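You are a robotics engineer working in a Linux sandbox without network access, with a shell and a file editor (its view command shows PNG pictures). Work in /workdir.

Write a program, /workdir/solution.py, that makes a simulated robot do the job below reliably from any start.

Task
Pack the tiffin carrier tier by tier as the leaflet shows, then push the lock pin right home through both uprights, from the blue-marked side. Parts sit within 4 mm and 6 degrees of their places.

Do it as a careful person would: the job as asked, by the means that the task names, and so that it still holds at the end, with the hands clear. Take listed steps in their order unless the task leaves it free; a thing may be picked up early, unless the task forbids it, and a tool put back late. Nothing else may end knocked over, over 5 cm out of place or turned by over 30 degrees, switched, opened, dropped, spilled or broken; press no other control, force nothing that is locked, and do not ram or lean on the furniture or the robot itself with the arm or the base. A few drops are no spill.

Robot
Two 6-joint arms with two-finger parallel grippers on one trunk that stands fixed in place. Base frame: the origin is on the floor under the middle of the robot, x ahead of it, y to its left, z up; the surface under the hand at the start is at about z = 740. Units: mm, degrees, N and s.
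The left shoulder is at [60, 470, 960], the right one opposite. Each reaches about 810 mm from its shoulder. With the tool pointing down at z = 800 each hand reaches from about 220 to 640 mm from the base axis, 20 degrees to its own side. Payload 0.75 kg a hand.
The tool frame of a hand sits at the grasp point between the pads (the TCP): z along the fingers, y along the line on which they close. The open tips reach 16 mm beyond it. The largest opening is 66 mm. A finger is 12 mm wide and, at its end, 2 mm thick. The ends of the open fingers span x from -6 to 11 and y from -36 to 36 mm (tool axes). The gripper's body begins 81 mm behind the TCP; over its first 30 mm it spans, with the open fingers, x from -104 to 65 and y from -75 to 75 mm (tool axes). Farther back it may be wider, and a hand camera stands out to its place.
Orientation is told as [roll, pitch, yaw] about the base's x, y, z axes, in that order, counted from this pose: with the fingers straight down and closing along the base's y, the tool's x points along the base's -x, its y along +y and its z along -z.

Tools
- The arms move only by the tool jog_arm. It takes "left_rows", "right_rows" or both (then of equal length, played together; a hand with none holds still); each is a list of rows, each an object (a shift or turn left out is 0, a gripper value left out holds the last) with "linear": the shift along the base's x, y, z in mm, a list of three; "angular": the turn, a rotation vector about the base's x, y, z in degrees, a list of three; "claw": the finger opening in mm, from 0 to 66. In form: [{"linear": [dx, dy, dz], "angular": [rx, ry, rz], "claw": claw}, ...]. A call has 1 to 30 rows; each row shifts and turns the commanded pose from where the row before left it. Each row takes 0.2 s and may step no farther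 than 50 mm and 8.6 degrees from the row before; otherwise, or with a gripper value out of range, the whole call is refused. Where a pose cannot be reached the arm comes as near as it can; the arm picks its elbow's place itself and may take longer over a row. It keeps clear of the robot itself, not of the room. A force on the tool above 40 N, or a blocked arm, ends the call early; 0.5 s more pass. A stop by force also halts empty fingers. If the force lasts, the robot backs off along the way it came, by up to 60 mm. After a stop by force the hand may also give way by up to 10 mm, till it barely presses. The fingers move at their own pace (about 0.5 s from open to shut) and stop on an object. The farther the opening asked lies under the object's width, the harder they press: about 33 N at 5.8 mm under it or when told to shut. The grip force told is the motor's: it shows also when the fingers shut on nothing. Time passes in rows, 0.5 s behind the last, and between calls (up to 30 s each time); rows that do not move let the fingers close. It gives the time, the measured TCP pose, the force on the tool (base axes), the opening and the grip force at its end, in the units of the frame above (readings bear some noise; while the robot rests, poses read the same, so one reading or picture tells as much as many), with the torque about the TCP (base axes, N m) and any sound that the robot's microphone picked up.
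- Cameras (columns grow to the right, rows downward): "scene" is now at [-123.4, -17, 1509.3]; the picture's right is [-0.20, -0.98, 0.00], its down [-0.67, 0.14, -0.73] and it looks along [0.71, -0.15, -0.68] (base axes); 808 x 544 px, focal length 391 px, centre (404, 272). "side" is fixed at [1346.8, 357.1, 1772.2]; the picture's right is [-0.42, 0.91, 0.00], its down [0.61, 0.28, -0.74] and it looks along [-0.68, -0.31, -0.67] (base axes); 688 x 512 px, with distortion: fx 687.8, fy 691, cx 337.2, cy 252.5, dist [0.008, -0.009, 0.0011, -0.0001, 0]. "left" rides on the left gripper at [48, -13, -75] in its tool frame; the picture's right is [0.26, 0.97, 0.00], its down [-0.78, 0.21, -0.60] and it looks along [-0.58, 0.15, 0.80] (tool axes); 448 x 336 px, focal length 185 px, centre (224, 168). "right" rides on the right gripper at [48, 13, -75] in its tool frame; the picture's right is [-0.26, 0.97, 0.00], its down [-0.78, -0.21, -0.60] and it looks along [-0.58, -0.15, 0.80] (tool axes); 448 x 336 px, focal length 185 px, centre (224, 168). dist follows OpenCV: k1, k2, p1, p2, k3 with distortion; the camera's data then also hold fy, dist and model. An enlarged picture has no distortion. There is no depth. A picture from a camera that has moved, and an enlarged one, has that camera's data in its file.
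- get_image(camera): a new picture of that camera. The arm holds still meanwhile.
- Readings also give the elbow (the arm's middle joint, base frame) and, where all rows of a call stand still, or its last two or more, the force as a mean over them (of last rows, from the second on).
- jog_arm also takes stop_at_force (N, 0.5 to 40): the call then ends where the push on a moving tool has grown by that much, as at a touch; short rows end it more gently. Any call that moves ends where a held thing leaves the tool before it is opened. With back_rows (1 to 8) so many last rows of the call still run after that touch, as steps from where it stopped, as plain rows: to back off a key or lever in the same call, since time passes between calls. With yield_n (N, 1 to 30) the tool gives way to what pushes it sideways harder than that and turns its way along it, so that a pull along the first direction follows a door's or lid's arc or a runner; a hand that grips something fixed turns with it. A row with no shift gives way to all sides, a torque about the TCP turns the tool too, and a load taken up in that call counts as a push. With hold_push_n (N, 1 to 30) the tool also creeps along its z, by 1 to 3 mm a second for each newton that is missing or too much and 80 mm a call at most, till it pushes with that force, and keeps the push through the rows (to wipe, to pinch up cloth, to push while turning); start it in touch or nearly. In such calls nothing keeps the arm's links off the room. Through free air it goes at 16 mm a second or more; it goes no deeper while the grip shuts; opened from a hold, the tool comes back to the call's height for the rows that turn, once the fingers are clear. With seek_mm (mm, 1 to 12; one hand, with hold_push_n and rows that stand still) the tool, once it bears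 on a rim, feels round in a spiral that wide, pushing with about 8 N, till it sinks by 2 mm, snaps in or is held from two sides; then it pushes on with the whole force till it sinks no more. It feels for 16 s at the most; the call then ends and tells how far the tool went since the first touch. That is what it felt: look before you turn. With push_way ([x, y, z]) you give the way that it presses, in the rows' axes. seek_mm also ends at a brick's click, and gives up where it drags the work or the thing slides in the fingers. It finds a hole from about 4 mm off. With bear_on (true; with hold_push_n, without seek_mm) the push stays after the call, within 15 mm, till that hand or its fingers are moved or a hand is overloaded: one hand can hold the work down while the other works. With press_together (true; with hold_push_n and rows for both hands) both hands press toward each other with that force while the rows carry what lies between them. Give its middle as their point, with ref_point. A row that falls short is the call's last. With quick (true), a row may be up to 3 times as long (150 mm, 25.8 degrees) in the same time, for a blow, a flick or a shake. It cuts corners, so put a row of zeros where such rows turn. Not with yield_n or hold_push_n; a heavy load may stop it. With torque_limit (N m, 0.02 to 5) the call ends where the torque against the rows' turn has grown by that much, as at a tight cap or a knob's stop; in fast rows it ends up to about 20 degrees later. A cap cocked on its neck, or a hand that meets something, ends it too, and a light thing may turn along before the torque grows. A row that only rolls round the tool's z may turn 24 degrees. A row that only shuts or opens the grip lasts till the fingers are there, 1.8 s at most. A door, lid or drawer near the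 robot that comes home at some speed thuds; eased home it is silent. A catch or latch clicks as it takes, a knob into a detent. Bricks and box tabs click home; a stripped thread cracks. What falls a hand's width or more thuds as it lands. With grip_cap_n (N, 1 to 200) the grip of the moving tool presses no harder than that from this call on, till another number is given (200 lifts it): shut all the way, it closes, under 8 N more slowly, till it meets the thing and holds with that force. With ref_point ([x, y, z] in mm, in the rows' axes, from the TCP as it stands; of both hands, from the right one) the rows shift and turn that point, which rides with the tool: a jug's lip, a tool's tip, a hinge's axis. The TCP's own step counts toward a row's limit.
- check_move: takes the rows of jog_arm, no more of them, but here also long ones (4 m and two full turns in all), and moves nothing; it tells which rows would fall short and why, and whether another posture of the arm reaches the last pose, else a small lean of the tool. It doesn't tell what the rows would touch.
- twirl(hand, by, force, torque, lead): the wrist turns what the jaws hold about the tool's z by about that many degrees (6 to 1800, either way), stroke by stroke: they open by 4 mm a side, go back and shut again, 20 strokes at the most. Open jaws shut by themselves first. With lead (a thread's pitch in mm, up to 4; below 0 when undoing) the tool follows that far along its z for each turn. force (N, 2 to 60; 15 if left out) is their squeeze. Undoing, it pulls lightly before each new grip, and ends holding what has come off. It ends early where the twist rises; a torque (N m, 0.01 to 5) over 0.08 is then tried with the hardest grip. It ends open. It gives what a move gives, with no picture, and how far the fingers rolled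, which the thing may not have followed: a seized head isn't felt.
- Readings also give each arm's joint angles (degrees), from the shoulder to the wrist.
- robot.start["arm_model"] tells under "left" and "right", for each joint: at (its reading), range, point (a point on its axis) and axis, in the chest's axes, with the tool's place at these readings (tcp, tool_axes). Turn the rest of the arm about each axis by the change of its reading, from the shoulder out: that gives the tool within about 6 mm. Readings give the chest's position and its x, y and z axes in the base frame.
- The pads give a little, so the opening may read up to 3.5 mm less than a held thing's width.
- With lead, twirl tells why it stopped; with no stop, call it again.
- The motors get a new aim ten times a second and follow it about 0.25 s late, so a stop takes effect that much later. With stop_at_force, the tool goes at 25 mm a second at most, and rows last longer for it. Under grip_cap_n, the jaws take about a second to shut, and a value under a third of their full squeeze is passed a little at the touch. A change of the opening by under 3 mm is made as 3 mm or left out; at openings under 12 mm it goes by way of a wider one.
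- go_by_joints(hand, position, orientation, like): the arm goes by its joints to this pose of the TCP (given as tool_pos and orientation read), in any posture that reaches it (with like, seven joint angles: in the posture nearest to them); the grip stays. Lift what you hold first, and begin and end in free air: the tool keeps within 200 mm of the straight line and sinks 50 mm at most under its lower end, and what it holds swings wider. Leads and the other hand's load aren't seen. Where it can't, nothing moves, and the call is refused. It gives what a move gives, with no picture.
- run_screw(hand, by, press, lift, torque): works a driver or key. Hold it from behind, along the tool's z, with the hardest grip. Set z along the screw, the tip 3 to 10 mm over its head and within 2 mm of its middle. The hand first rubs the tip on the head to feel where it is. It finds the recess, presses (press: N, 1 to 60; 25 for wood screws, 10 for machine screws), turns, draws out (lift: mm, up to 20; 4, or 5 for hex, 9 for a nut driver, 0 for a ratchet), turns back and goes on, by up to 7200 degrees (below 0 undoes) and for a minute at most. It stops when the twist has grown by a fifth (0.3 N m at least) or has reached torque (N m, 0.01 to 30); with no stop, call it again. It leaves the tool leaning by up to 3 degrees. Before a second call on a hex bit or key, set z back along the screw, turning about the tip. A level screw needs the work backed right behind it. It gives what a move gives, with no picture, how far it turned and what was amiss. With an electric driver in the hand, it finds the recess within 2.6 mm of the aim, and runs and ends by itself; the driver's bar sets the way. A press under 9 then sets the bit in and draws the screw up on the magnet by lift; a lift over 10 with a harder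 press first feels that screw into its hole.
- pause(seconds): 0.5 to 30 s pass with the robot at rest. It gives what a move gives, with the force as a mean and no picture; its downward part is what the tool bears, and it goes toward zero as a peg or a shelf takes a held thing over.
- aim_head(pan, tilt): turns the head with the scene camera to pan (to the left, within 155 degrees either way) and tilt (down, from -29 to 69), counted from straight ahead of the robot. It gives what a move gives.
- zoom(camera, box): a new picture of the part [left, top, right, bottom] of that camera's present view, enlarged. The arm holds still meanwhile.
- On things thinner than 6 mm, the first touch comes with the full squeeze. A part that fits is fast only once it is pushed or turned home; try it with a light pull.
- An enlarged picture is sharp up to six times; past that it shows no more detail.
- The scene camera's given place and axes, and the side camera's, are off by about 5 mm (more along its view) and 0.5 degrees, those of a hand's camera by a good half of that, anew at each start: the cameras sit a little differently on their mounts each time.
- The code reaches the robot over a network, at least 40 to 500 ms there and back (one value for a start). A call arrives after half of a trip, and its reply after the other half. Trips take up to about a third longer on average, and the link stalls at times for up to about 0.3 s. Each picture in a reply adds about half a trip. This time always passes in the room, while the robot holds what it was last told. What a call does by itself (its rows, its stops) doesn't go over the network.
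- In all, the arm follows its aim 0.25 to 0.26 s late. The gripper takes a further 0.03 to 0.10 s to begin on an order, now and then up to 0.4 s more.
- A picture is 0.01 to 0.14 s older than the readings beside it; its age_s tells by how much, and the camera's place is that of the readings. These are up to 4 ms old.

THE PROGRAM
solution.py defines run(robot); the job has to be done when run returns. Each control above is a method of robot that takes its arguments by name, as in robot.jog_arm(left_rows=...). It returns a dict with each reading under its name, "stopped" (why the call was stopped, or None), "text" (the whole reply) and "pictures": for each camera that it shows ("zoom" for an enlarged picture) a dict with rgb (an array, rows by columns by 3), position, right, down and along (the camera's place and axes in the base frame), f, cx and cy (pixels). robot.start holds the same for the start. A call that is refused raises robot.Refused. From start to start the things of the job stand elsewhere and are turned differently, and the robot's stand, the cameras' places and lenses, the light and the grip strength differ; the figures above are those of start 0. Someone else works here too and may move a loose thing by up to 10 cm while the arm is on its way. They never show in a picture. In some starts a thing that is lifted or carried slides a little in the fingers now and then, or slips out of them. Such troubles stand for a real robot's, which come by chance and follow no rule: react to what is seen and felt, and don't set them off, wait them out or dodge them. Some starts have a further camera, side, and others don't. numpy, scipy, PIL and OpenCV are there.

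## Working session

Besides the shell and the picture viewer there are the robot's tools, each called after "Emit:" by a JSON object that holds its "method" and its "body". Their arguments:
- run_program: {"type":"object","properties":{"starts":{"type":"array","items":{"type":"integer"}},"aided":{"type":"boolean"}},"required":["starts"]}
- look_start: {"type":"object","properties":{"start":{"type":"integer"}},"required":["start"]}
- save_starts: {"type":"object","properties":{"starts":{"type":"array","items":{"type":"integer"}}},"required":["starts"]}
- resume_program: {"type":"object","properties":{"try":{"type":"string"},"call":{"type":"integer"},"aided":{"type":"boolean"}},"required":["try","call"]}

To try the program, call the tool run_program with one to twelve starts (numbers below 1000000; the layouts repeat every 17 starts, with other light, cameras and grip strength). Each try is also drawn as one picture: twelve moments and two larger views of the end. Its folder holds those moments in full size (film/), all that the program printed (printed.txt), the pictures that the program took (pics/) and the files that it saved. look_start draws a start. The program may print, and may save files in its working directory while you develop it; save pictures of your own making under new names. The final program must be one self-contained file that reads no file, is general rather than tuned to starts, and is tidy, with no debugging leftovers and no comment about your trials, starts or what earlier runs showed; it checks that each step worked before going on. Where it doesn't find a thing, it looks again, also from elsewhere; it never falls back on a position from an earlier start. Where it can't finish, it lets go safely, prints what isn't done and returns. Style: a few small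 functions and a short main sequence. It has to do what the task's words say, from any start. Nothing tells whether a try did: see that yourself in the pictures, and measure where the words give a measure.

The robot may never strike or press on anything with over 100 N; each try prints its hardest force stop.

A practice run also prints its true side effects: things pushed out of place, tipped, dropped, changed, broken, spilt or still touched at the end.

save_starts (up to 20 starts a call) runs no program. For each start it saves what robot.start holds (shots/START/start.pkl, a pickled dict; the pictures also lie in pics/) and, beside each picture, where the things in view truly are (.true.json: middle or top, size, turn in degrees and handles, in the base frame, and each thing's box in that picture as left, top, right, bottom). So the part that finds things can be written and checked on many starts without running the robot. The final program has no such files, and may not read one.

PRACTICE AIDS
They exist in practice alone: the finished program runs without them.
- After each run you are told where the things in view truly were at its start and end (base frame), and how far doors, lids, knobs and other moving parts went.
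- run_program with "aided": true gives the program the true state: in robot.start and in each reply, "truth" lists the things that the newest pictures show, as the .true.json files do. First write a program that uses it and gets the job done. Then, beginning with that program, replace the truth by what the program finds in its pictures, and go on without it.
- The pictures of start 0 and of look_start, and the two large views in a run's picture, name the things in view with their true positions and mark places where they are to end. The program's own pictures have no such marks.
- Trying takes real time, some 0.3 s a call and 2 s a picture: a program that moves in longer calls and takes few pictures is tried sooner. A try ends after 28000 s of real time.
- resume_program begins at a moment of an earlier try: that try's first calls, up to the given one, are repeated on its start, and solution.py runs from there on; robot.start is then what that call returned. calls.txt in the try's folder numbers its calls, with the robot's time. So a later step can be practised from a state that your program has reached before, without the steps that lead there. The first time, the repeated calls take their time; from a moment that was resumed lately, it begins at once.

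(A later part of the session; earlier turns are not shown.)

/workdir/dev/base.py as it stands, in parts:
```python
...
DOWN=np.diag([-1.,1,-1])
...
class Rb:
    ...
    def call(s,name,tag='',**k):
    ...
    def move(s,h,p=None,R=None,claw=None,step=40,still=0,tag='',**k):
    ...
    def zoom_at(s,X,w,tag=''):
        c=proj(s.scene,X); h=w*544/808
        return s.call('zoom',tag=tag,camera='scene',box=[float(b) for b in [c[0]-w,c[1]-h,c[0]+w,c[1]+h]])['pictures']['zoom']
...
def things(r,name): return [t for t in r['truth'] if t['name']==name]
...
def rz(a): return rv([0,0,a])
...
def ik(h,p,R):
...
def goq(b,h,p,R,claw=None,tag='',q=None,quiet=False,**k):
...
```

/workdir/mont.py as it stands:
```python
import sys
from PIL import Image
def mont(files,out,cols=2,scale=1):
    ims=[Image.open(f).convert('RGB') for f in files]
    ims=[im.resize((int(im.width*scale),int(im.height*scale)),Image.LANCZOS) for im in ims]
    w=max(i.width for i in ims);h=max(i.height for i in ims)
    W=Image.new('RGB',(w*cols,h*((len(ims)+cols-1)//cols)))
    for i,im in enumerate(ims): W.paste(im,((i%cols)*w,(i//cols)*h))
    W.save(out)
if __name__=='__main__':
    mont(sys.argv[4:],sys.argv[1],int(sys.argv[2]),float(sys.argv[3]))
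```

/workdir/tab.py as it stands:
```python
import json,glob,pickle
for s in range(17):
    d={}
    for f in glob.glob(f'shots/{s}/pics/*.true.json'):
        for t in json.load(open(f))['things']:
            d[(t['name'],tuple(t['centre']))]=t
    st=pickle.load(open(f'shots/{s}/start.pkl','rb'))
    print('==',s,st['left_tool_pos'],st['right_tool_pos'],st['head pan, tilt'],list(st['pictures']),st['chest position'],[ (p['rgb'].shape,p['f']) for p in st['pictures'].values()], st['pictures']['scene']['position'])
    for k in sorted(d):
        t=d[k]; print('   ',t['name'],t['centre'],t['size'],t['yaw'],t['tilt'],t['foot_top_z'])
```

View /workdir/start0/pics/000_scene.png

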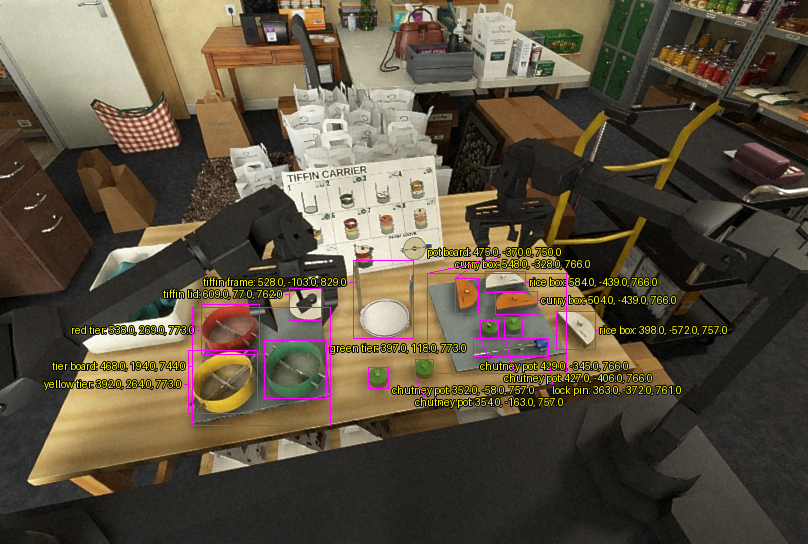

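View /workdir/start0/pics/000_side.png

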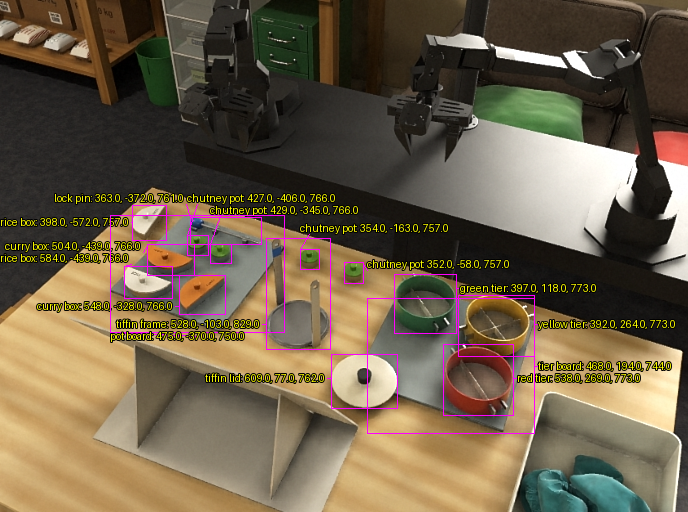

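```bash
cd /workdir && python3 tab.py > /tmp/tab.txt; sed -n 120,300p /tmp/tab.txt | grep -v "board" | cut -c1-100; ls runs/003_start0/pics/*.png runs/009_start0/pics/*.png | tr '\n' ' '; cat dev/ba2.py | head -50; cat dev/an5.py
```

```text
== 7 [269.6, 106.2, 1061.2] [323.1, -144.5, 1056.6] [4.9, 42.2] ['scene', 'right', 'left', 'side'] [
    chutney pot [378.0, -503.0, 757.0] [42.0, 42.0, 34.0] 81.0 0 [740.0, 774.0]
    chutney pot [427.0, -284.0, 766.0] [42.0, 42.0, 34.0] -90.0 0 [749.0, 783.0]
    chutney pot [471.0, -351.0, 766.0] [42.0, 42.0, 34.0] -155.0 0 [749.0, 783.0]
    chutney pot [602.0, -176.0, 764.0] [42.0, 42.0, 34.0] -120.0 25 [736.0, 791.0]
    curry box [493.0, -501.0, 762.0] [110.0, 52.0, 34.0] -87.0 6 [738.0, 786.0]
    curry box [504.0, -251.0, 766.0] [110.0, 52.0, 34.0] -90.0 0 [749.0, 783.0]
    green tier [402.0, 187.0, 773.0] [152.0, 120.0, 48.0] 45.0 0 [749.0, 797.0]
    lock pin [363.0, -322.0, 761.0] [24.0, 24.0, 182.0] 87.0 90 [749.0, 773.0]
    red tier [548.0, 333.0, 773.0] [152.0, 120.0, 48.0] 45.0 0 [749.0, 797.0]
    rice box [597.0, -379.0, 766.0] [110.0, 52.0, 34.0] -25.0 0 [749.0, 783.0]
    rice box [633.0, -288.0, 764.0] [110.0, 52.0, 34.0] -4.0 8 [739.0, 789.0]
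    tiffin frame [547.0, -54.0, 829.0] [141.0, 128.0, 179.0] 81.0 0 [740.0, 919.0]
    tiffin lid [548.0, 187.0, 762.0] [120.0, 121.0, 26.0] -90.0 0 [749.0, 775.0]
    yellow tier [402.0, 333.0, 773.0] [152.0, 120.0, 48.0] -45.0 0 [749.0, 797.0]
== 8 [319.4, 152.8, 1027.5] [277.3, -81.1, 1075.7] [-1.3, 49.7] ['scene', 'right', 'left', 'side'] [
    chutney pot [298.0, -250.0, 757.0] [42.0, 42.0, 34.0] -2.0 0 [740.0, 774.0]
    chutney pot [421.0, -418.0, 757.0] [42.0, 42.0, 34.0] 4.0 0 [740.0, 774.0]
    chutney pot [427.0, -184.0, 766.0] [42.0, 42.0, 34.0] -90.0 0 [749.0, 783.0]
    chutney pot [465.0, -261.0, 766.0] [42.0, 42.0, 34.0] -62.0 0 [749.0, 783.0]
    curry box [504.0, -151.0, 766.0] [110.0, 52.0, 34.0] -90.0 0 [749.0, 784.0]
    curry box [532.0, -424.0, 757.0] [110.0, 52.0, 34.0] 167.0 0 [740.0, 774.0]
    green tier [393.0, 276.0, 773.0] [152.0, 120.0, 48.0] 47.0 0 [749.0, 797.0]
    lock pin [363.0, -222.0, 761.0] [24.0, 24.0, 182.0] 91.0 90 [749.0, 773.0]
    red tier [533.0, 428.0, 773.0] [152.0, 120.0, 48.0] 47.0 0 [749.0, 797.0]
    rice box [379.0, 32.0, 757.0] [110.0, 52.0, 34.0] 50.0 0 [740.0, 774.0]
    rice box [608.0, -312.0, 766.0] [110.0, 52.0, 34.0] -56.0 0 [749.0, 783.0]
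    tiffin frame [552.0, 30.0, 829.0] [141.0, 128.0, 179.0] 98.0 0 [740.0, 919.0]
    tiffin lid [539.0, 282.0, 762.0] [120.0, 121.0, 26.0] -88.0 0 [749.0, 775.0]
    yellow tier [387.0, 422.0, 773.0] [152.0, 120.0, 48.0] -43.0 0 [749.0, 797.0]
== 9 [279.4, 76.2, 1083.6] [362.2, -207.9, 1007.8] [-3.2, 49.4] ['scene', 'right', 'left', 'side'] [
    chutney pot [375.0, -272.0, 766.0] [42.0, 42.0, 34.0] -87.0 0 [749.0, 783.0]
    chutney pot [378.0, -344.0, 766.0] [42.0, 42.0, 34.0] -87.0 0 [749.0, 783.0]
    chutney pot [378.0, -205.0, 766.0] [42.0, 42.0, 34.0] 65.0 0 [749.0, 783.0]
    chutney pot [697.0, -396.0, 757.0] [42.0, 42.0, 34.0] 24.0 0 [740.0, 774.0]
    curry box [330.0, -503.0, 757.0] [110.0, 52.0, 34.0] -175.0 0 [740.0, 774.0]
    curry box [450.0, -235.0, 766.0] [110.0, 52.0, 34.0] -87.0 0 [749.0, 783.0]
    green tier [351.0, 189.0, 773.0] [152.0, 120.0, 48.0] 43.0 0 [749.0, 797.0]
    lock pin [312.0, -313.0, 761.0] [24.0, 24.0, 182.0] 95.0 90 [749.0, 773.0]
    red tier [501.0, 331.0, 773.0] [152.0, 120.0, 48.0] 43.0 0 [749.0, 797.0]
    rice box [537.0, -369.0, 766.0] [110.0, 52.0, 34.0] -87.0 0 [749.0, 783.0]
    rice box [563.0, -181.0, 766.0] [110.0, 52.0, 34.0] 141.0 9 [740.0, 792.0]
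    tiffin frame [453.0, -14.0, 829.0] [141.0, 128.0, 179.0] 13.0 0 [740.0, 919.0]
    tiffin lid [497.0, 184.0, 762.0] [120.0, 121.0, 26.0] -92.0 0 [749.0, 775.0]
    yellow tier [355.0, 335.0, 773.0] [152.0, 120.0, 48.0] -47.0 0 [749.0, 797.0]
== 10 [328.5, 129.8, 989.8] [450.6, -294.2, 988.2] [-12.3, 51.0] ['scene', 'right', 'left', 'side'] 
    chutney pot [344.0, -498.0, 757.0] [42.0, 42.0, 34.0] 127.0 0 [740.0, 774.0]
    chutney pot [363.0, 8.0, 757.0] [42.0, 42.0, 34.0] -20.0 0 [740.0, 774.0]
    chutney pot [417.0, -306.0, 766.0] [42.0, 42.0, 34.0] 178.0 0 [749.0, 783.0]
    chutney pot [495.0, -369.0, 766.0] [42.0, 42.0, 34.0] 1.0 0 [749.0, 783.0]
    curry box [504.0, -251.0, 766.0] [110.0, 52.0, 34.0] -90.0 0 [749.0, 784.0]
    curry box [512.0, -494.0, 762.0] [110.0, 52.0, 34.0] 96.0 6 [739.0, 786.0]
    green tier [376.0, 165.0, 773.0] [152.0, 120.0, 48.0] 169.0 0 [749.0, 797.0]
    lock pin [363.0, -322.0, 761.0] [24.0, 24.0, 182.0] 91.0 90 [749.0, 773.0]
    red tier [554.0, 330.0, 773.0] [152.0, 120.0, 48.0] 40.0 0 [749.0, 797.0]
    rice box [370.0, -151.0, 757.0] [110.0, 52.0, 34.0] 177.0 0 [740.0, 774.0]
    rice box [645.0, -438.0, 762.0] [110.0, 52.0, 34.0] -51.0 9 [736.0, 787.0]
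    tiffin frame [560.0, -58.0, 829.0] [141.0, 128.0, 179.0] 146.0 0 [740.0, 919.0]
    tiffin lid [540.0, 185.0, 762.0] [120.0, 121.0, 26.0] -95.0 0 [749.0, 775.0]
    yellow tier [349.0, 342.0, 773.0] [152.0, 120.0, 48.0] 89.0 0 [749.0, 797.0]
== 11 [259.8, 129.7, 1090.9] [339.9, -93.0, 991.3] [6.4, 47.9] ['scene', 'right', 'left', 'side'] [0
    chutney pot [377.0, -306.0, 766.0] [42.0, 42.0, 34.0] -90.0 0 [749.0, 783.0]
    chutney pot [377.0, -234.0, 766.0] [42.0, 42.0, 34.0] -90.0 0 [749.0, 783.0]
    chutney pot [578.0, -57.0, 757.0] [42.0, 42.0, 34.0] -75.0 0 [740.0, 774.0]
    chutney pot [686.0, -359.0, 757.0] [42.0, 42.0, 34.0] -97.0 0 [740.0, 774.0]
    curry box [372.0, -468.0, 757.0] [110.0, 52.0, 34.0] 173.0 0 [740.0, 774.0]
    curry box [454.0, -201.0, 766.0] [110.0, 52.0, 34.0] -90.0 0 [749.0, 783.0]
    green tier [351.0, 246.0, 773.0] [152.0, 120.0, 48.0] 42.0 0 [749.0, 797.0]
    lock pin [313.0, -272.0, 761.0] [24.0, 24.0, 182.0] 93.0 90 [749.0, 773.0]
    red tier [506.0, 383.0, 773.0] [152.0, 120.0, 48.0] 42.0 0 [749.0, 797.0]
    rice box [534.0, -339.0, 766.0] [110.0, 52.0, 34.0] -90.0 0 [749.0, 783.0]
    rice box [534.0, -201.0, 766.0] [110.0, 52.0, 34.0] -90.0 0 [749.0, 783.0]
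    tiffin frame [435.0, 51.0, 829.0] [141.0, 128.0, 179.0] 164.0 0 [740.0, 919.0]
    tiffin lid [497.0, 237.0, 762.0] [120.0, 121.0, 26.0] -93.0 0 [749.0, 775.0]
    yellow tier [360.0, 392.0, 773.0] [152.0, 120.0, 48.0] -48.0 0 [749.0, 797.0]
== 12 [349.4, 230.3, 1072.2] [276.5, -83.1, 1073.9] [12.8, 49.7] ['scene', 'right', 'left', 'side'] 
    chutney pot [419.0, 120.0, 757.0] [42.0, 42.0, 34.0] -89.0 0 [740.0, 774.0]
    chutney pot [427.0, -206.0, 766.0] [42.0, 42.0, 34.0] -90.0 0 [749.0, 783.0]
    chutney pot [427.0, -134.0, 766.0] [42.0, 42.0, 34.0] -90.0 0 [749.0, 783.0]
    chutney pot [453.0, -389.0, 757.0] [42.0, 42.0, 34.0] 29.0 0 [740.0, 774.0]
    curry box [504.0, -239.0, 766.0] [110.0, 52.0, 34.0] -90.0 0 [749.0, 783.0]
    curry box [504.0, -101.0, 766.0] [110.0, 52.0, 34.0] -90.0 0 [749.0, 784.0]
    green tier [388.0, 299.0, 773.0] [152.0, 120.0, 48.0] -100.0 0 [749.0, 797.0]
    lock pin [363.0, -172.0, 761.0] [24.0, 24.0, 182.0] 95.0 90 [749.0, 773.0]
    red tier [589.0, 478.0, 773.0] [152.0, 120.0, 48.0] 41.0 0 [749.0, 797.0]
    rice box [417.0, -23.0, 765.0] [110.0, 52.0, 34.0] 93.0 8 [740.0, 790.0]
    rice box [637.0, -304.0, 763.0] [110.0, 52.0, 34.0] -22.0 8 [737.0, 789.0]
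    tiffin frame [552.0, 115.0, 829.0] [141.0, 128.0, 179.0] 178.0 0 [740.0, 919.0]
    tiffin lid [578.0, 332.0, 762.0] [120.0, 121.0, 26.0] -94.0 0 [749.0, 775.0]
    yellow tier [397.0, 548.0, 773.0] [152.0, 120.0, 48.0] -86.0 0 [749.0, 797.0]
== 13 [329.5, 128.0, 1013.9] [323.4, -142.9, 1051.1] [4.0, 60.9] ['scene', 'right', 'left', 'side'] 
    chutney pot [245.0, -249.0, 757.0] [42.0, 42.0, 34.0] -11.0 0 [740.0, 774.0]
    chutney pot [332.0, -140.0, 766.0] [42.0, 42.0, 34.0] -22.0 0 [749.0, 783.0]
    chutney pot [377.0, -234.0, 766.0] [42.0, 42.0, 34.0] -90.0 0 [749.0, 783.0]
    chutney pot [394.0, -312.0, 766.0] [42.0, 42.0, 34.0] -180.0 0 [749.0, 783.0]
    curry box [454.0, -339.0, 766.0] [110.0, 52.0, 34.0] -90.0 0 [749.0, 783.0]
    curry box [454.0, -201.0, 766.0] [110.0, 52.0, 34.0] -90.0 0 [749.0, 783.0]
    green tier [352.0, 237.0, 773.0] [152.0, 120.0, 48.0] 45.0 0 [749.0, 797.0]
    lock pin [313.0, -272.0, 761.0] [24.0, 24.0, 182.0] 92.0 90 [749.0, 773.0]
    red tier [498.0, 383.0, 773.0] [152.0, 120.0, 48.0] 45.0 0 [749.0, 797.0]
    rice box [566.0, -240.0, 766.0] [110.0, 52.0, 34.0] -160.0 0 [749.0, 784.0]
    rice box [589.0, -359.0, 764.0] [110.0, 52.0, 34.0] 176.0 7 [740.0, 787.0]
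    tiffin frame [461.0, 28.0, 829.0] [141.0, 128.0, 179.0] -63.0 0 [740.0, 919.0]
    tiffin lid [498.0, 237.0, 762.0] [120.0, 121.0, 26.0] -90.0 0 [749.0, 775.0]
    yellow tier [352.0, 383.0, 773.0] [152.0, 120.0, 48.0] -45.0 0 [749.0, 797.0]
== 14 [259.1, 128.6, 1091.8] [330.7, -121.8, 990.6] [2.3, 53.6] ['scene', 'right', 'left', 'side'] [
    chutney pot [328.0, 121.0, 757.0] [42.0, 42.0, 34.0] -121.0 0 [740.0, 774.0]
    chutney pot [439.0, -252.0, 766.0] [42.0, 42.0, 34.0] -89.0 0 [749.0, 783.0]
    chutney pot [439.0, -180.0, 766.0] [42.0, 42.0, 34.0] -89.0 0 [749.0, 783.0]
    chutney pot [685.0, -284.0, 757.0] [42.0, 42.0, 34.0] -174.0 0 [740.0, 774.0]
    curry box [392.0, -425.0, 757.0] [110.0, 52.0, 34.0] -146.0 0 [740.0, 774.0]
    curry box [516.0, -147.0, 766.0] [110.0, 52.0, 34.0] -89.0 0 [749.0, 783.0]
    green tier [399.0, 305.0, 773.0] [152.0, 120.0, 48.0] 39.0 0 [749.0, 797.0]
    lock pin [375.0, -219.0, 761.0] [24.0, 24.0, 182.0] 93.0 90 [749.0, 773.0]
    red tier [560.0, 434.0, 773.0] [152.0, 120.0, 48.0] 39.0 0 [749.0, 797.0]
    rice box [596.0, -146.0, 766.0] [110.0, 52.0, 34.0] -90.0 0 [749.0, 783.0]
    rice box [597.0, -284.0, 766.0] [110.0, 52.0, 34.0] -89.0 0 [749.0, 783.0]
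    tiffin frame [540.0, 52.0, 829.0] [141.0, 128.0, 179.0] 91.0 0 [740.0, 919.0]
    tiffin lid [544.0, 289.0, 762.0] [120.0, 121.0, 26.0] -96.0 0 [749.0, 775.0]
    yellow tier [415.0, 450.0, 773.0] [152.0, 120.0, 48.0] -51.0 0 [749.0, 797.0]
== 15 [343.1, 240.3, 1091.7] [277.6, -80.4, 1076.9] [10.2, 48.8] ['scene', 'right', 'left', 'side'] 
    chutney pot [274.0, -350.0, 763.0] [42.0, 42.0, 34.0] 86.0 22 [739.0, 788.0]
    chutney pot [358.0, -401.0, 757.0] [42.0, 42.0, 34.0] 15.0 0 [740.0, 774.0]
    chutney pot [377.0, -256.0, 766.0] [42.0, 42.0, 34.0] -90.0 0 [749.0, 783.0]
    chutney pot [377.0, -184.0, 766.0] [42.0, 42.0, 34.0] -90.0 0 [749.0, 783.0]
    curry box [454.0, -289.0, 766.0] [110.0, 52.0, 34.0] -90.0 0 [749.0, 783.0]
    curry box [454.0, -151.0, 766.0] [110.0, 52.0, 34.0] -90.0 0 [749.0, 783.0]
    green tier [333.0, 275.0, 773.0] [152.0, 120.0, 48.0] 48.0 0 [749.0, 797.0]
    lock pin [313.0, -222.0, 761.0] [24.0, 24.0, 182.0] 93.0 90 [749.0, 773.0]
    red tier [470.0, 429.0, 773.0] [152.0, 120.0, 48.0] 48.0 0 [749.0, 797.0]
    rice box [554.0, -368.0, 765.0] [110.0, 52.0, 34.0] 79.0 8 [740.0, 790.0]
    rice box [562.0, -82.0, 766.0] [110.0, 52.0, 34.0] -173.0 19 [739.0, 793.0]
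    tiffin frame [440.0, 72.0, 829.0] [141.0, 128.0, 179.0] 88.0 0 [740.0, 919.0]
    tiffin lid [479.0, 283.0, 762.0] [120.0, 121.0, 26.0] -87.0 0 [749.0, 775.0]
    yellow tier [264.0, 469.0, 773.0] [152.0, 120.0, 48.0] -83.0 0 [749.0, 797.0]
== 16 [342.9, 81.2, 963.8] [426.4, -302.2, 1020.1] [4.9, 43.9] ['scene', 'right', 'left', 'side'] [-
    chutney pot [350.0, -21.0, 757.0] [42.0, 42.0, 34.0] 34.0 0 [740.0, 774.0]
    chutney pot [366.0, -315.0, 766.0] [42.0, 42.0, 34.0] -155.0 0 [749.0, 783.0]
    chutney pot [389.0, -413.0, 766.0] [42.0, 42.0, 34.0] 12.0 0 [749.0, 783.0]
    chutney pot [720.0, -376.0, 757.0] [42.0, 42.0, 34.0] 79.0 0 [740.0, 774.0]
    curry box [454.0, -301.0, 766.0] [110.0, 52.0, 34.0] -90.0 0 [749.0, 784.0]
    curry box [609.0, -576.0, 757.0] [110.0, 52.0, 34.0] -156.0 0 [740.0, 774.0]
    green tier [373.0, 143.0, 773.0] [152.0, 120.0, 48.0] 41.0 0 [749.0, 797.0]
    lock pin [313.0, -372.0, 761.0] [24.0, 24.0, 182.0] 90.0 90 [749.0, 773.0]
    red tier [528.0, 279.0, 773.0] [152.0, 120.0, 48.0] 41.0 0 [749.0, 797.0]
    rice box [494.0, -418.0, 766.0] [110.0, 52.0, 34.0] -161.0 0 [749.0, 783.0]
    rice box [559.0, -283.0, 766.0] [110.0, 52.0, 34.0] -47.0 0 [749.0, 783.0]
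    tiffin frame [475.0, -98.0, 829.0] [141.0, 128.0, 179.0] 83.0 0 [740.0, 919.0]
    tiffin lid [519.0, 133.0, 762.0] [120.0, 121.0, 26.0] -94.0 0 [749.0, 775.0]
    yellow tier [382.0, 289.0, 773.0] [152.0, 120.0, 48.0] -49.0 0 [749.0, 797.0]
runs/003_start0/pics/000_left.png runs/003_start0/pics/000_right.png runs/003_start0/pics/000_scene.png runs/003_start0/pics/000_side.png runs/003_start0/pics/002_scene.png runs/003_start0/pics/003_zoom.png runs/003_start0/pics/004_zoom.png runs/003_start0/pics/005_zoom.png runs/003_start0/pics/006_zoom.png runs/003_start0/pics/007_zoom.png runs/003_start0/pics/008_zoom.png runs/003_start0/pics/009_zoom.png runs/003_start0/pics/010_zoom.png runs/003_start0/pics/012_zoom.png runs/003_start0/pics/013_zoom.png runs/003_start0/pics/014_zoom.png runs/003_start0/pics/015_zoom.png runs/003_start0/pics/016_zoom.png runs/009_start0/pics/000_left.png runs/009_start0/pics/000_right.png runs/009_start0/pics/000_scene.png runs/009_start0/pics/000_side.png runs/009_start0/pics/005_right.png runs/009_start0/pics/006_zoom.png runs/009_start0/pics/009_right.png runs/009_start0/pics/010_zoom.png runs/009_start0/pics/013_right.png runs/009_start0/pics/014_zoom.png runs/009_start0/pics/018_right.png runs/009_start0/pics/019_zoom.png runs/009_start0/pics/022_right.png runs/009_start0/pics/023_zoom.png runs/009_start0/pics/030_left.png runs/009_start0/pics/031_zoom.png runs/009_start0/pics/033_left.png runs/009_start0/pics/034_zoom.png runs/009_start0/pics/038_left.png runs/009_start0/pics/039_zoom.png runs/009_start0/pics/042_left.png runs/009_start0/pics/043_zoom.png runs/009_start0/pics/045_left.png runs/009_start0/pics/046_zoom.png runs/009_start0/pics/049_left.png runs/009_start0/pics/050_zoom.png runs/009_start0/pics/052_left.png runs/009_start0/pics/053_zoom.png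 import sys; sys.path.insert(0,'dev')
from ba import *
G,poses,D=pickle.load(open('/tmp/ba.pkl','rb'))
for a in sys.argv[1:]:
    k,v=a.split('='); D[k]=float(v)
FIX={'sr','hr','uT','tH','kH','lT','tR','bR','pR','lR','fR'}
keys=[k for k in D if k not in FIX]; Dp=dict(D); P0=[truepose(t) for t in TR]
nk,no=len(keys),len(poses); N=nk+4*no+6*len(G)
for sig in (3,3,2.5,2,2,1.5,1.5,1.2):
    S=build(D); items=[(S[t['name']],T) for t,T in zip(TR,poses)]
    Sd=[build(dict(D,**{k:D[k]+.01}),False) for k in keys]
    A=np.zeros((N,N)); b=np.zeros(N); 
    for gi,(ps,C,h) in enumerate(G):
        occ=[(f,C@inv(CAM[h])) for f in FING] if h else []
        for p in ps:
            P,T,I=view(p,C,items,occ)
            if not len(P): continue
            u,n=normals(p,C,P,T); o,w=match(p,u,n,sig); J=np.zeros((len(P),N))
            f=lambda Q,C=C,m=slice(None):((pix(p,ap(inv(C),Q))-u[m])*n[m]).sum(1)*100
            for j,e in enumerate(np.eye(6)): J[:,nk+4*no+6*gi+j]=f(P,nudge(C,e*.01))
            for k in np.unique(I[:,0]):
                m=I[:,0]==k; eye=ap(inv(poses[k]),C[:3,3]); nm=TR[k]['name']
                for j,e in enumerate(np.eye(6)[[0,1,2,5]]): J[m,nk+4*k+j]=f(ap(nudge(poses[k],e*.01)@inv(poses[k]),P[m]),C,m)
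                for j in range(nk):
                    if not(np.array_equal(Sd[j][nm].P,S[nm].P) and np.array_equal(Sd[j][nm].r,S[nm].r)): J[m,j]=f(ap(poses[k],Sd[j][nm].points(eye)[I[m,1]]),C,m)
            A+=J.T@(J*w[:,None]); b+=J.T@(w*o)
    pr=np.r_[np.full(nk,1.),np.tile([30,30,3000,30],no),np.full(6*len(G),.01)]
    x0=np.r_[[Dp[k]-D[k] for k in keys],np.concatenate([np.r_[a[:3,3]-c[:3,3],lg(a[:3,:3]@c[:3,:3].T)[2]] for a,c in zip(P0,poses)]),np.zeros(6*len(G))]
    x=np.linalg.solve(A+np.diag(pr),b+pr*x0)
    for j,k in enumerate(keys): D[k]+=x[j]
    for k in range(no): d=x[nk+4*k:nk+4*k+4]; poses[k]=nudge(poses[k],np.r_[d[:3],0,0,d[3]])
    for gi,g in enumerate(G): g[1]=nudge(g[1],x[nk+4*no+6*gi:][:6])
print({k:round(float(v),1) for k,v in D.items()})
print([(a[:3,3]-c[:3,3]).round(1).tolist() for a,c in zip(P0,poses)])
pickle.dump((G,poses,D),open('/tmp/ba.pkl','wb'))
S=build(D); items=[(S[t['name']],T) for t,T in zip(TR,poses)]
ims=[draw(ps[1],C,items,scale=1.3) for ps,C,h in G[1:]]
tile([ims[k] for k in (0,2,4,5,9,10,15,16,17)],3,'pics/a.png')
tile([ims[k] for k in (3,6,11,14,15,16,17,18)],3,'pics/b.png')
import sys; sys.path.insert(0,'dev')
from ba import *
import base
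from base import rx,ry
def chain(h,q):
    T=pose([60,-470*base.SIDE[h],960.]); out=[T]
    for p,R in (((0,0,0),rz(q[0])),((0,0,0),ry(q[1])),((59.55,0,300),ry(q[2]-90)),((200,0,0),rx(q[3])),((100,0,0),ry(q[4])),((100,0,0),rx(q[5]))):
        T=T@pose(p,R); out.append(T)
    return out
def jac(Ts,C):
    J=[]
    for T in Ts:
        R=T[:3,:3]; d=C[:3,3]-T[:3,3]
        J.append(np.block([[R,np.cross(R.T,d).T*np.pi/180],[np.zeros((3,3)),R]]))
    return np.concatenate(J,1)
AX=[None,5,4,4,3,4,3]
for name,(sb,sp,sr) in {'joints':(0,0,0),'base':(1,0,0),'pos':(0,1,0),'base+pos':(1,1,0),'rot':(0,0,1),'all':(1,1,1)}.items():
  res=[]
  for run in ('010_start0','010_start11','010_start14'):
   O=pickle.load(open(f'/tmp/{run}.pkl','rb'))
   for h in ('left','right'):
    o=[x for x in O if x['h']==h and x['sc']>.6 and x['n']>350]
    sd=np.zeros((8,6))+1e-4; sd[0]=np.array([5,5,5,.5,.5,.5])*sb+1e-4; sd[1:7,:3]+=3*sp; sd[1:7,3:]+=.5*sr; sd[7]=[4,4,4,.5,.5,.5]
    for k in range(1,7): sd[k,AX[k]]=2
    J=[];y=[]
    for x in o:
        q=base.ik(h,x['Tr'][:3,3],x['Tr'][:3,:3]); J.append(jac(chain(h,q)+[x['C0']],x['C0'])); y.append(np.r_[x['C'][:3,3]-x['C0'][:3,3],lg(x['C'][:3,:3]@x['C0'][:3,:3].T)])
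    J=np.concatenate(J)*sd.ravel(); y=np.concatenate(y); s=np.tile([1.2,1.2,1.2,.25,.25,.25],len(o)); w=np.ones(len(y))
    for it in range(5):
        A=J/s[:,None]*w[:,None]; z=np.linalg.solve(A.T@A+np.eye(48),A.T@(y/s*w)); r=y-J@z; w=1/np.sqrt(1+(r/s/2)**2)
    res.append(np.median(abs(r.reshape(-1,6)),0)*1.48)
    if name=='all' and h=='left': print((z*sd.ravel()).reshape(8,6).T)
  print(name,np.mean(res,0))
```

```bash
cd /workdir && python3 mont.py pics/m1.png 2 1 runs/003_start0/pics/00{3,4,5,6,7,8}_zoom.png; python3 mont.py pics/m2.png 4 1 runs/009_start0/pics/*_zoom.png
```

```text
(no output)
```

View /workdir/pics/m1.png

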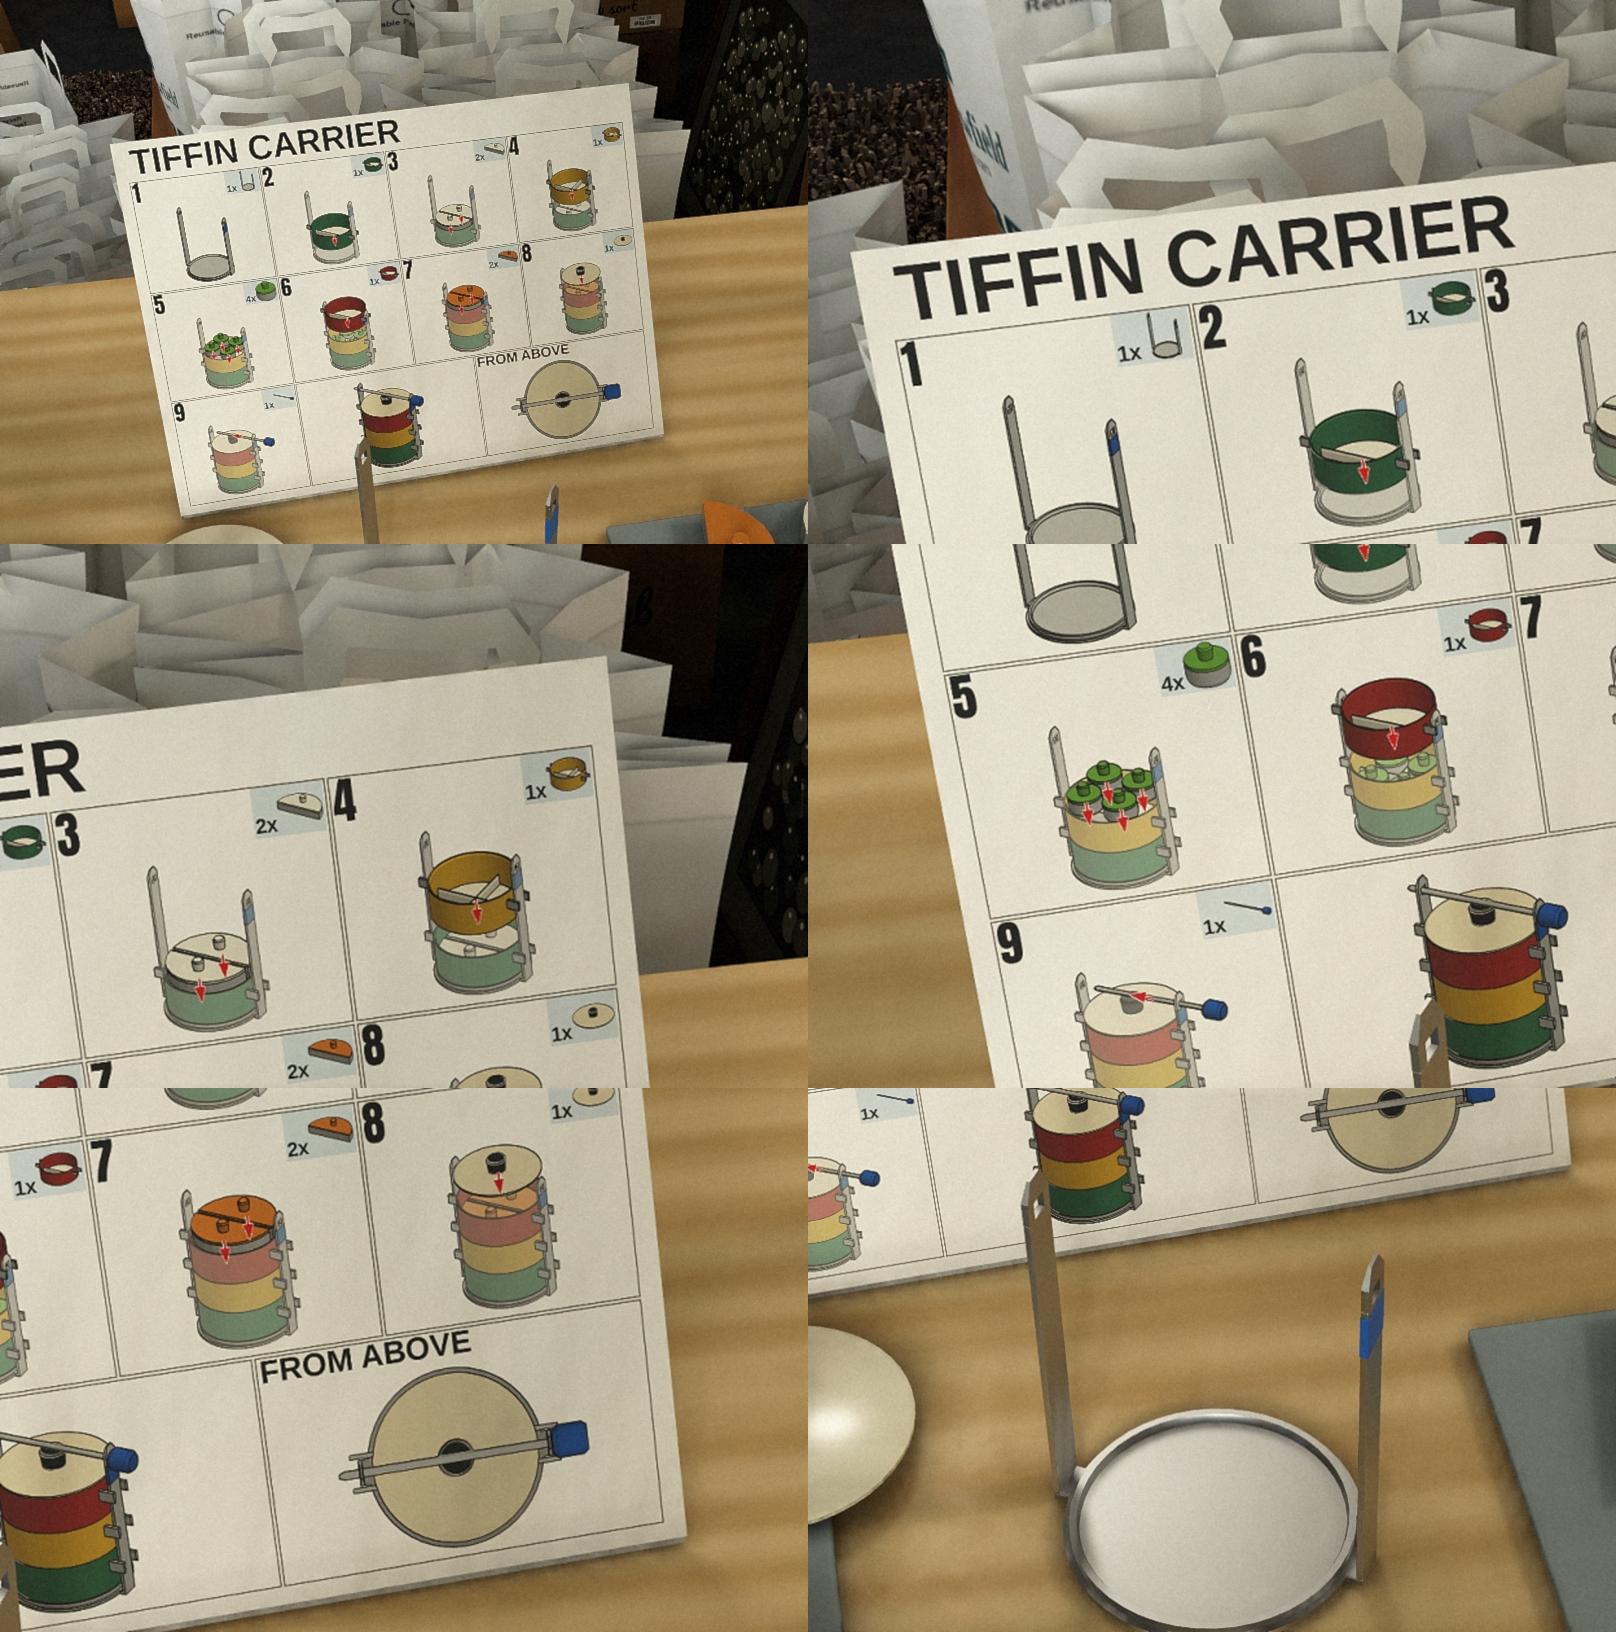

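View /workdir/pics/m2.png

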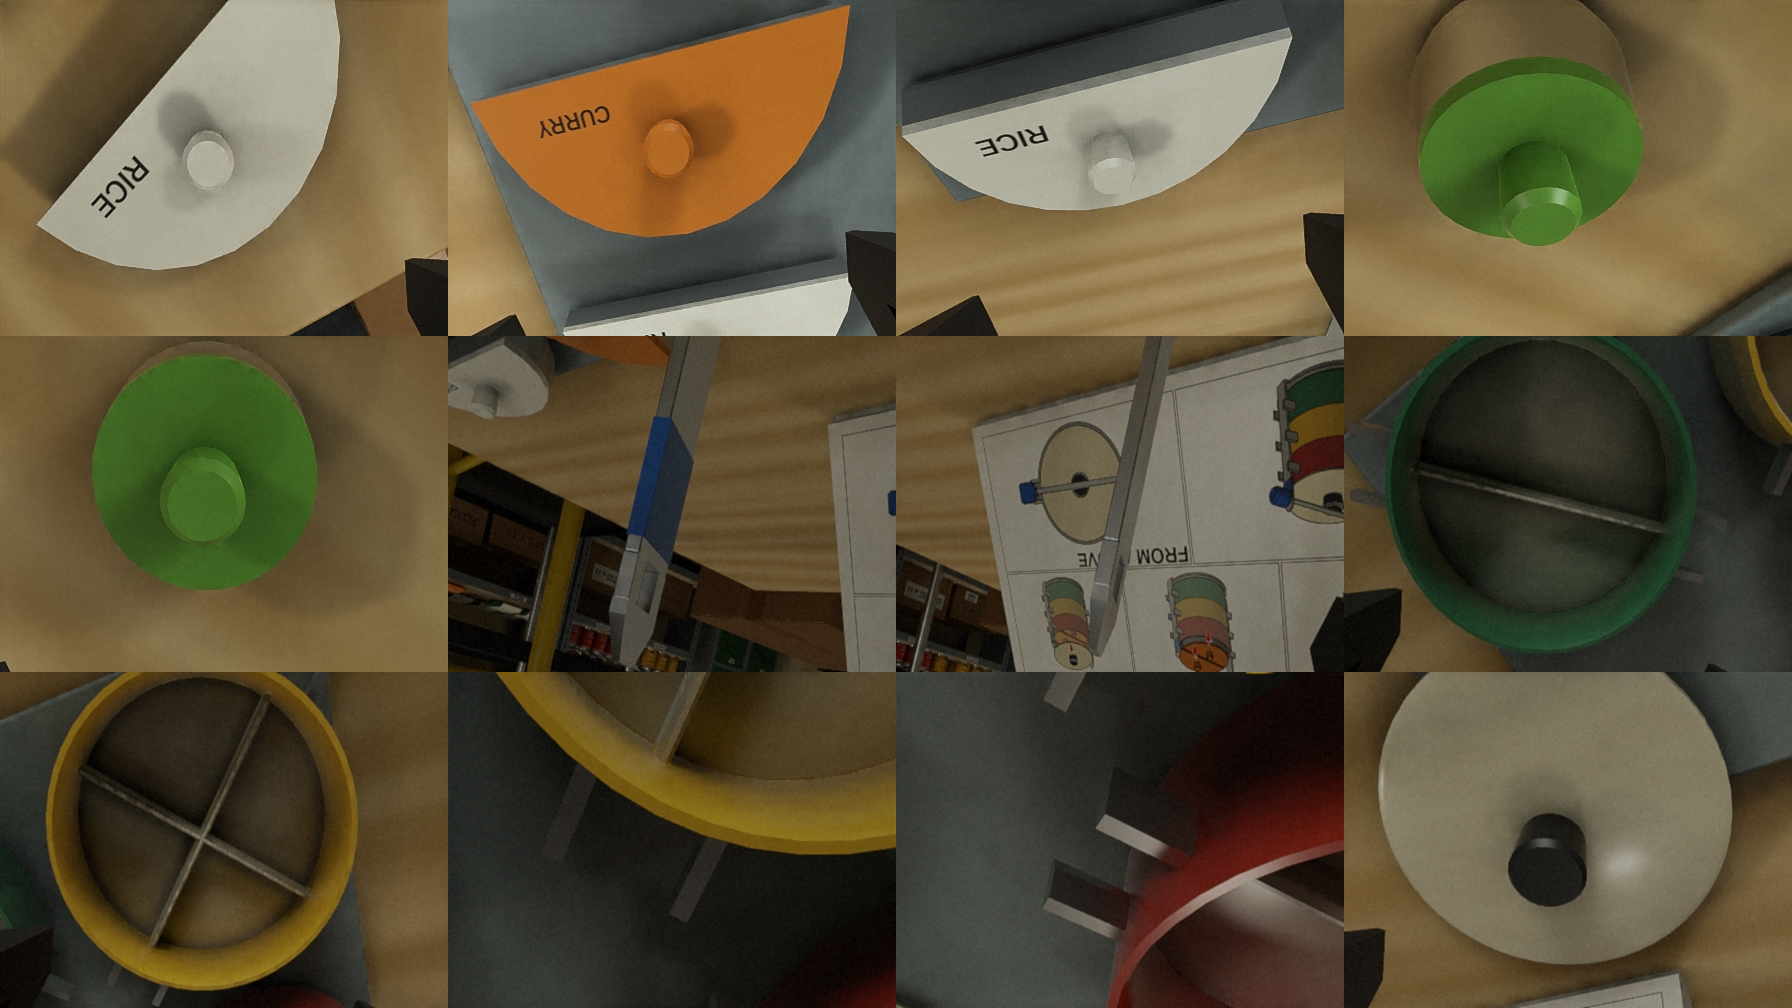

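```bash
cd /workdir && cat dev/e4.py && cat > dev/e5.py <<'EOF'
def main(b,T):
    goq(b,'left',[250,520,1080],DOWN); goq(b,'right',[250,-560,1080],DOWN)
    r=b.call('get_image',camera='scene')
    def fr():
        r=b.call('get_image',camera='scene'); t=things(r,'tiffin frame')[0]; print('frame',t['centre'],t['yaw'],t['tilt'],t['foot_top_z']); return np.array(t['centre'],float),t['yaw']
    h='right'
    for it in range(2):
        c,yaw=fr()
        ups=[c+rz(yaw)@[68.5*k,0,0] for k in (1,-1)]
        u=min(ups,key=lambda u:np.hypot(u[0]-60,u[1]+470))
        best=None
        for fl in (90,-90):
            R=rz(yaw+fl)@DOWN; q=ik(h,np.r_[u[:2],975],R); q2=ik(h,np.r_[u[:2],975],rz(-80)@R)
            if q is not None and (best is None or max(abs(q[5]),abs(q2[5]))<best[0]): best=max(abs(q[5]),abs(q2[5])),R
        R=best[1]
        goq(b,h,np.r_[u[:2],975],R,claw=50)
    b.call('get_image',camera=h)
    b.move(h,np.r_[u[:2],905]); b.call('get_image',camera=h); b.zoom_at(np.r_[c[:2],830],90)
    b.move(h,claw=0,still=4); b.call('get_image',camera=h); fr()
    b.move(h,np.r_[u[:2],945],step=10); fr(); b.zoom_at(np.r_[c[:2],850],90); b.call('get_image',camera=h)
    c2=c+[-60,0,0]; u2=c2+rz(-80)@(u-c)
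    b.move(h,np.r_[u2[:2],945],rz(-80)@R,step=10); fr(); b.zoom_at(np.r_[c2[:2],850],90)
    b.move(h,np.r_[u2[:2],906],step=8); fr()
    b.move(h,claw=50,still=3); b.move(h,np.r_[u2[:2],1000]); fr()
    for w in (66,40,20,0):
        b.move(h,claw=w,still=3); b.call('get_image',camera=h)
    goq(b,'right',[250,-560,1080],DOWN)
EOF
cat dev/base.py dev/e5.py > solution.py
```

```text
def main(b,T):
    rng=np.random.default_rng(1)
    goq(b,'right',[250,-560,1080],DOWN,quiet=True)
    for h in ('left','right'):
        objs=[t for t in T['truth'] if 'board' not in t['name'] and 'leaf' not in t['name']]
        n=0
        while n<36:
            t=objs[rng.integers(len(objs))]; X=np.array(t['centre'])
            R=radial(h,X,rng.uniform(-10,45),rng.uniform(-170,170) if rng.random()<.6 else 0,rng.uniform(-25,25))
            p=X-R@[0,0,1]*rng.uniform(190,260)
            q=ik(h,p,R)
            if q is None or p[2]<965 or q[2]<30 or q[2]>140 or not 30<q[4]<120 or abs(q[3])>80 or abs(q[5])>170 or p[0]>640: continue
            goq(b,h,p,R,quiet=True); b.call('get_image',camera=h); n+=1
            if n%3==0:
                dq=rng.choice([-1,1],6)*np.array([2,2.5,2.5,3,3,3])
                goq(b,h,*fk(h,q+dq),quiet=True); goq(b,h,p,R,quiet=True); b.call('get_image',camera=h)
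        goq(b,h,[250,-540*SIDE[h],1080],DOWN,quiet=True)
```

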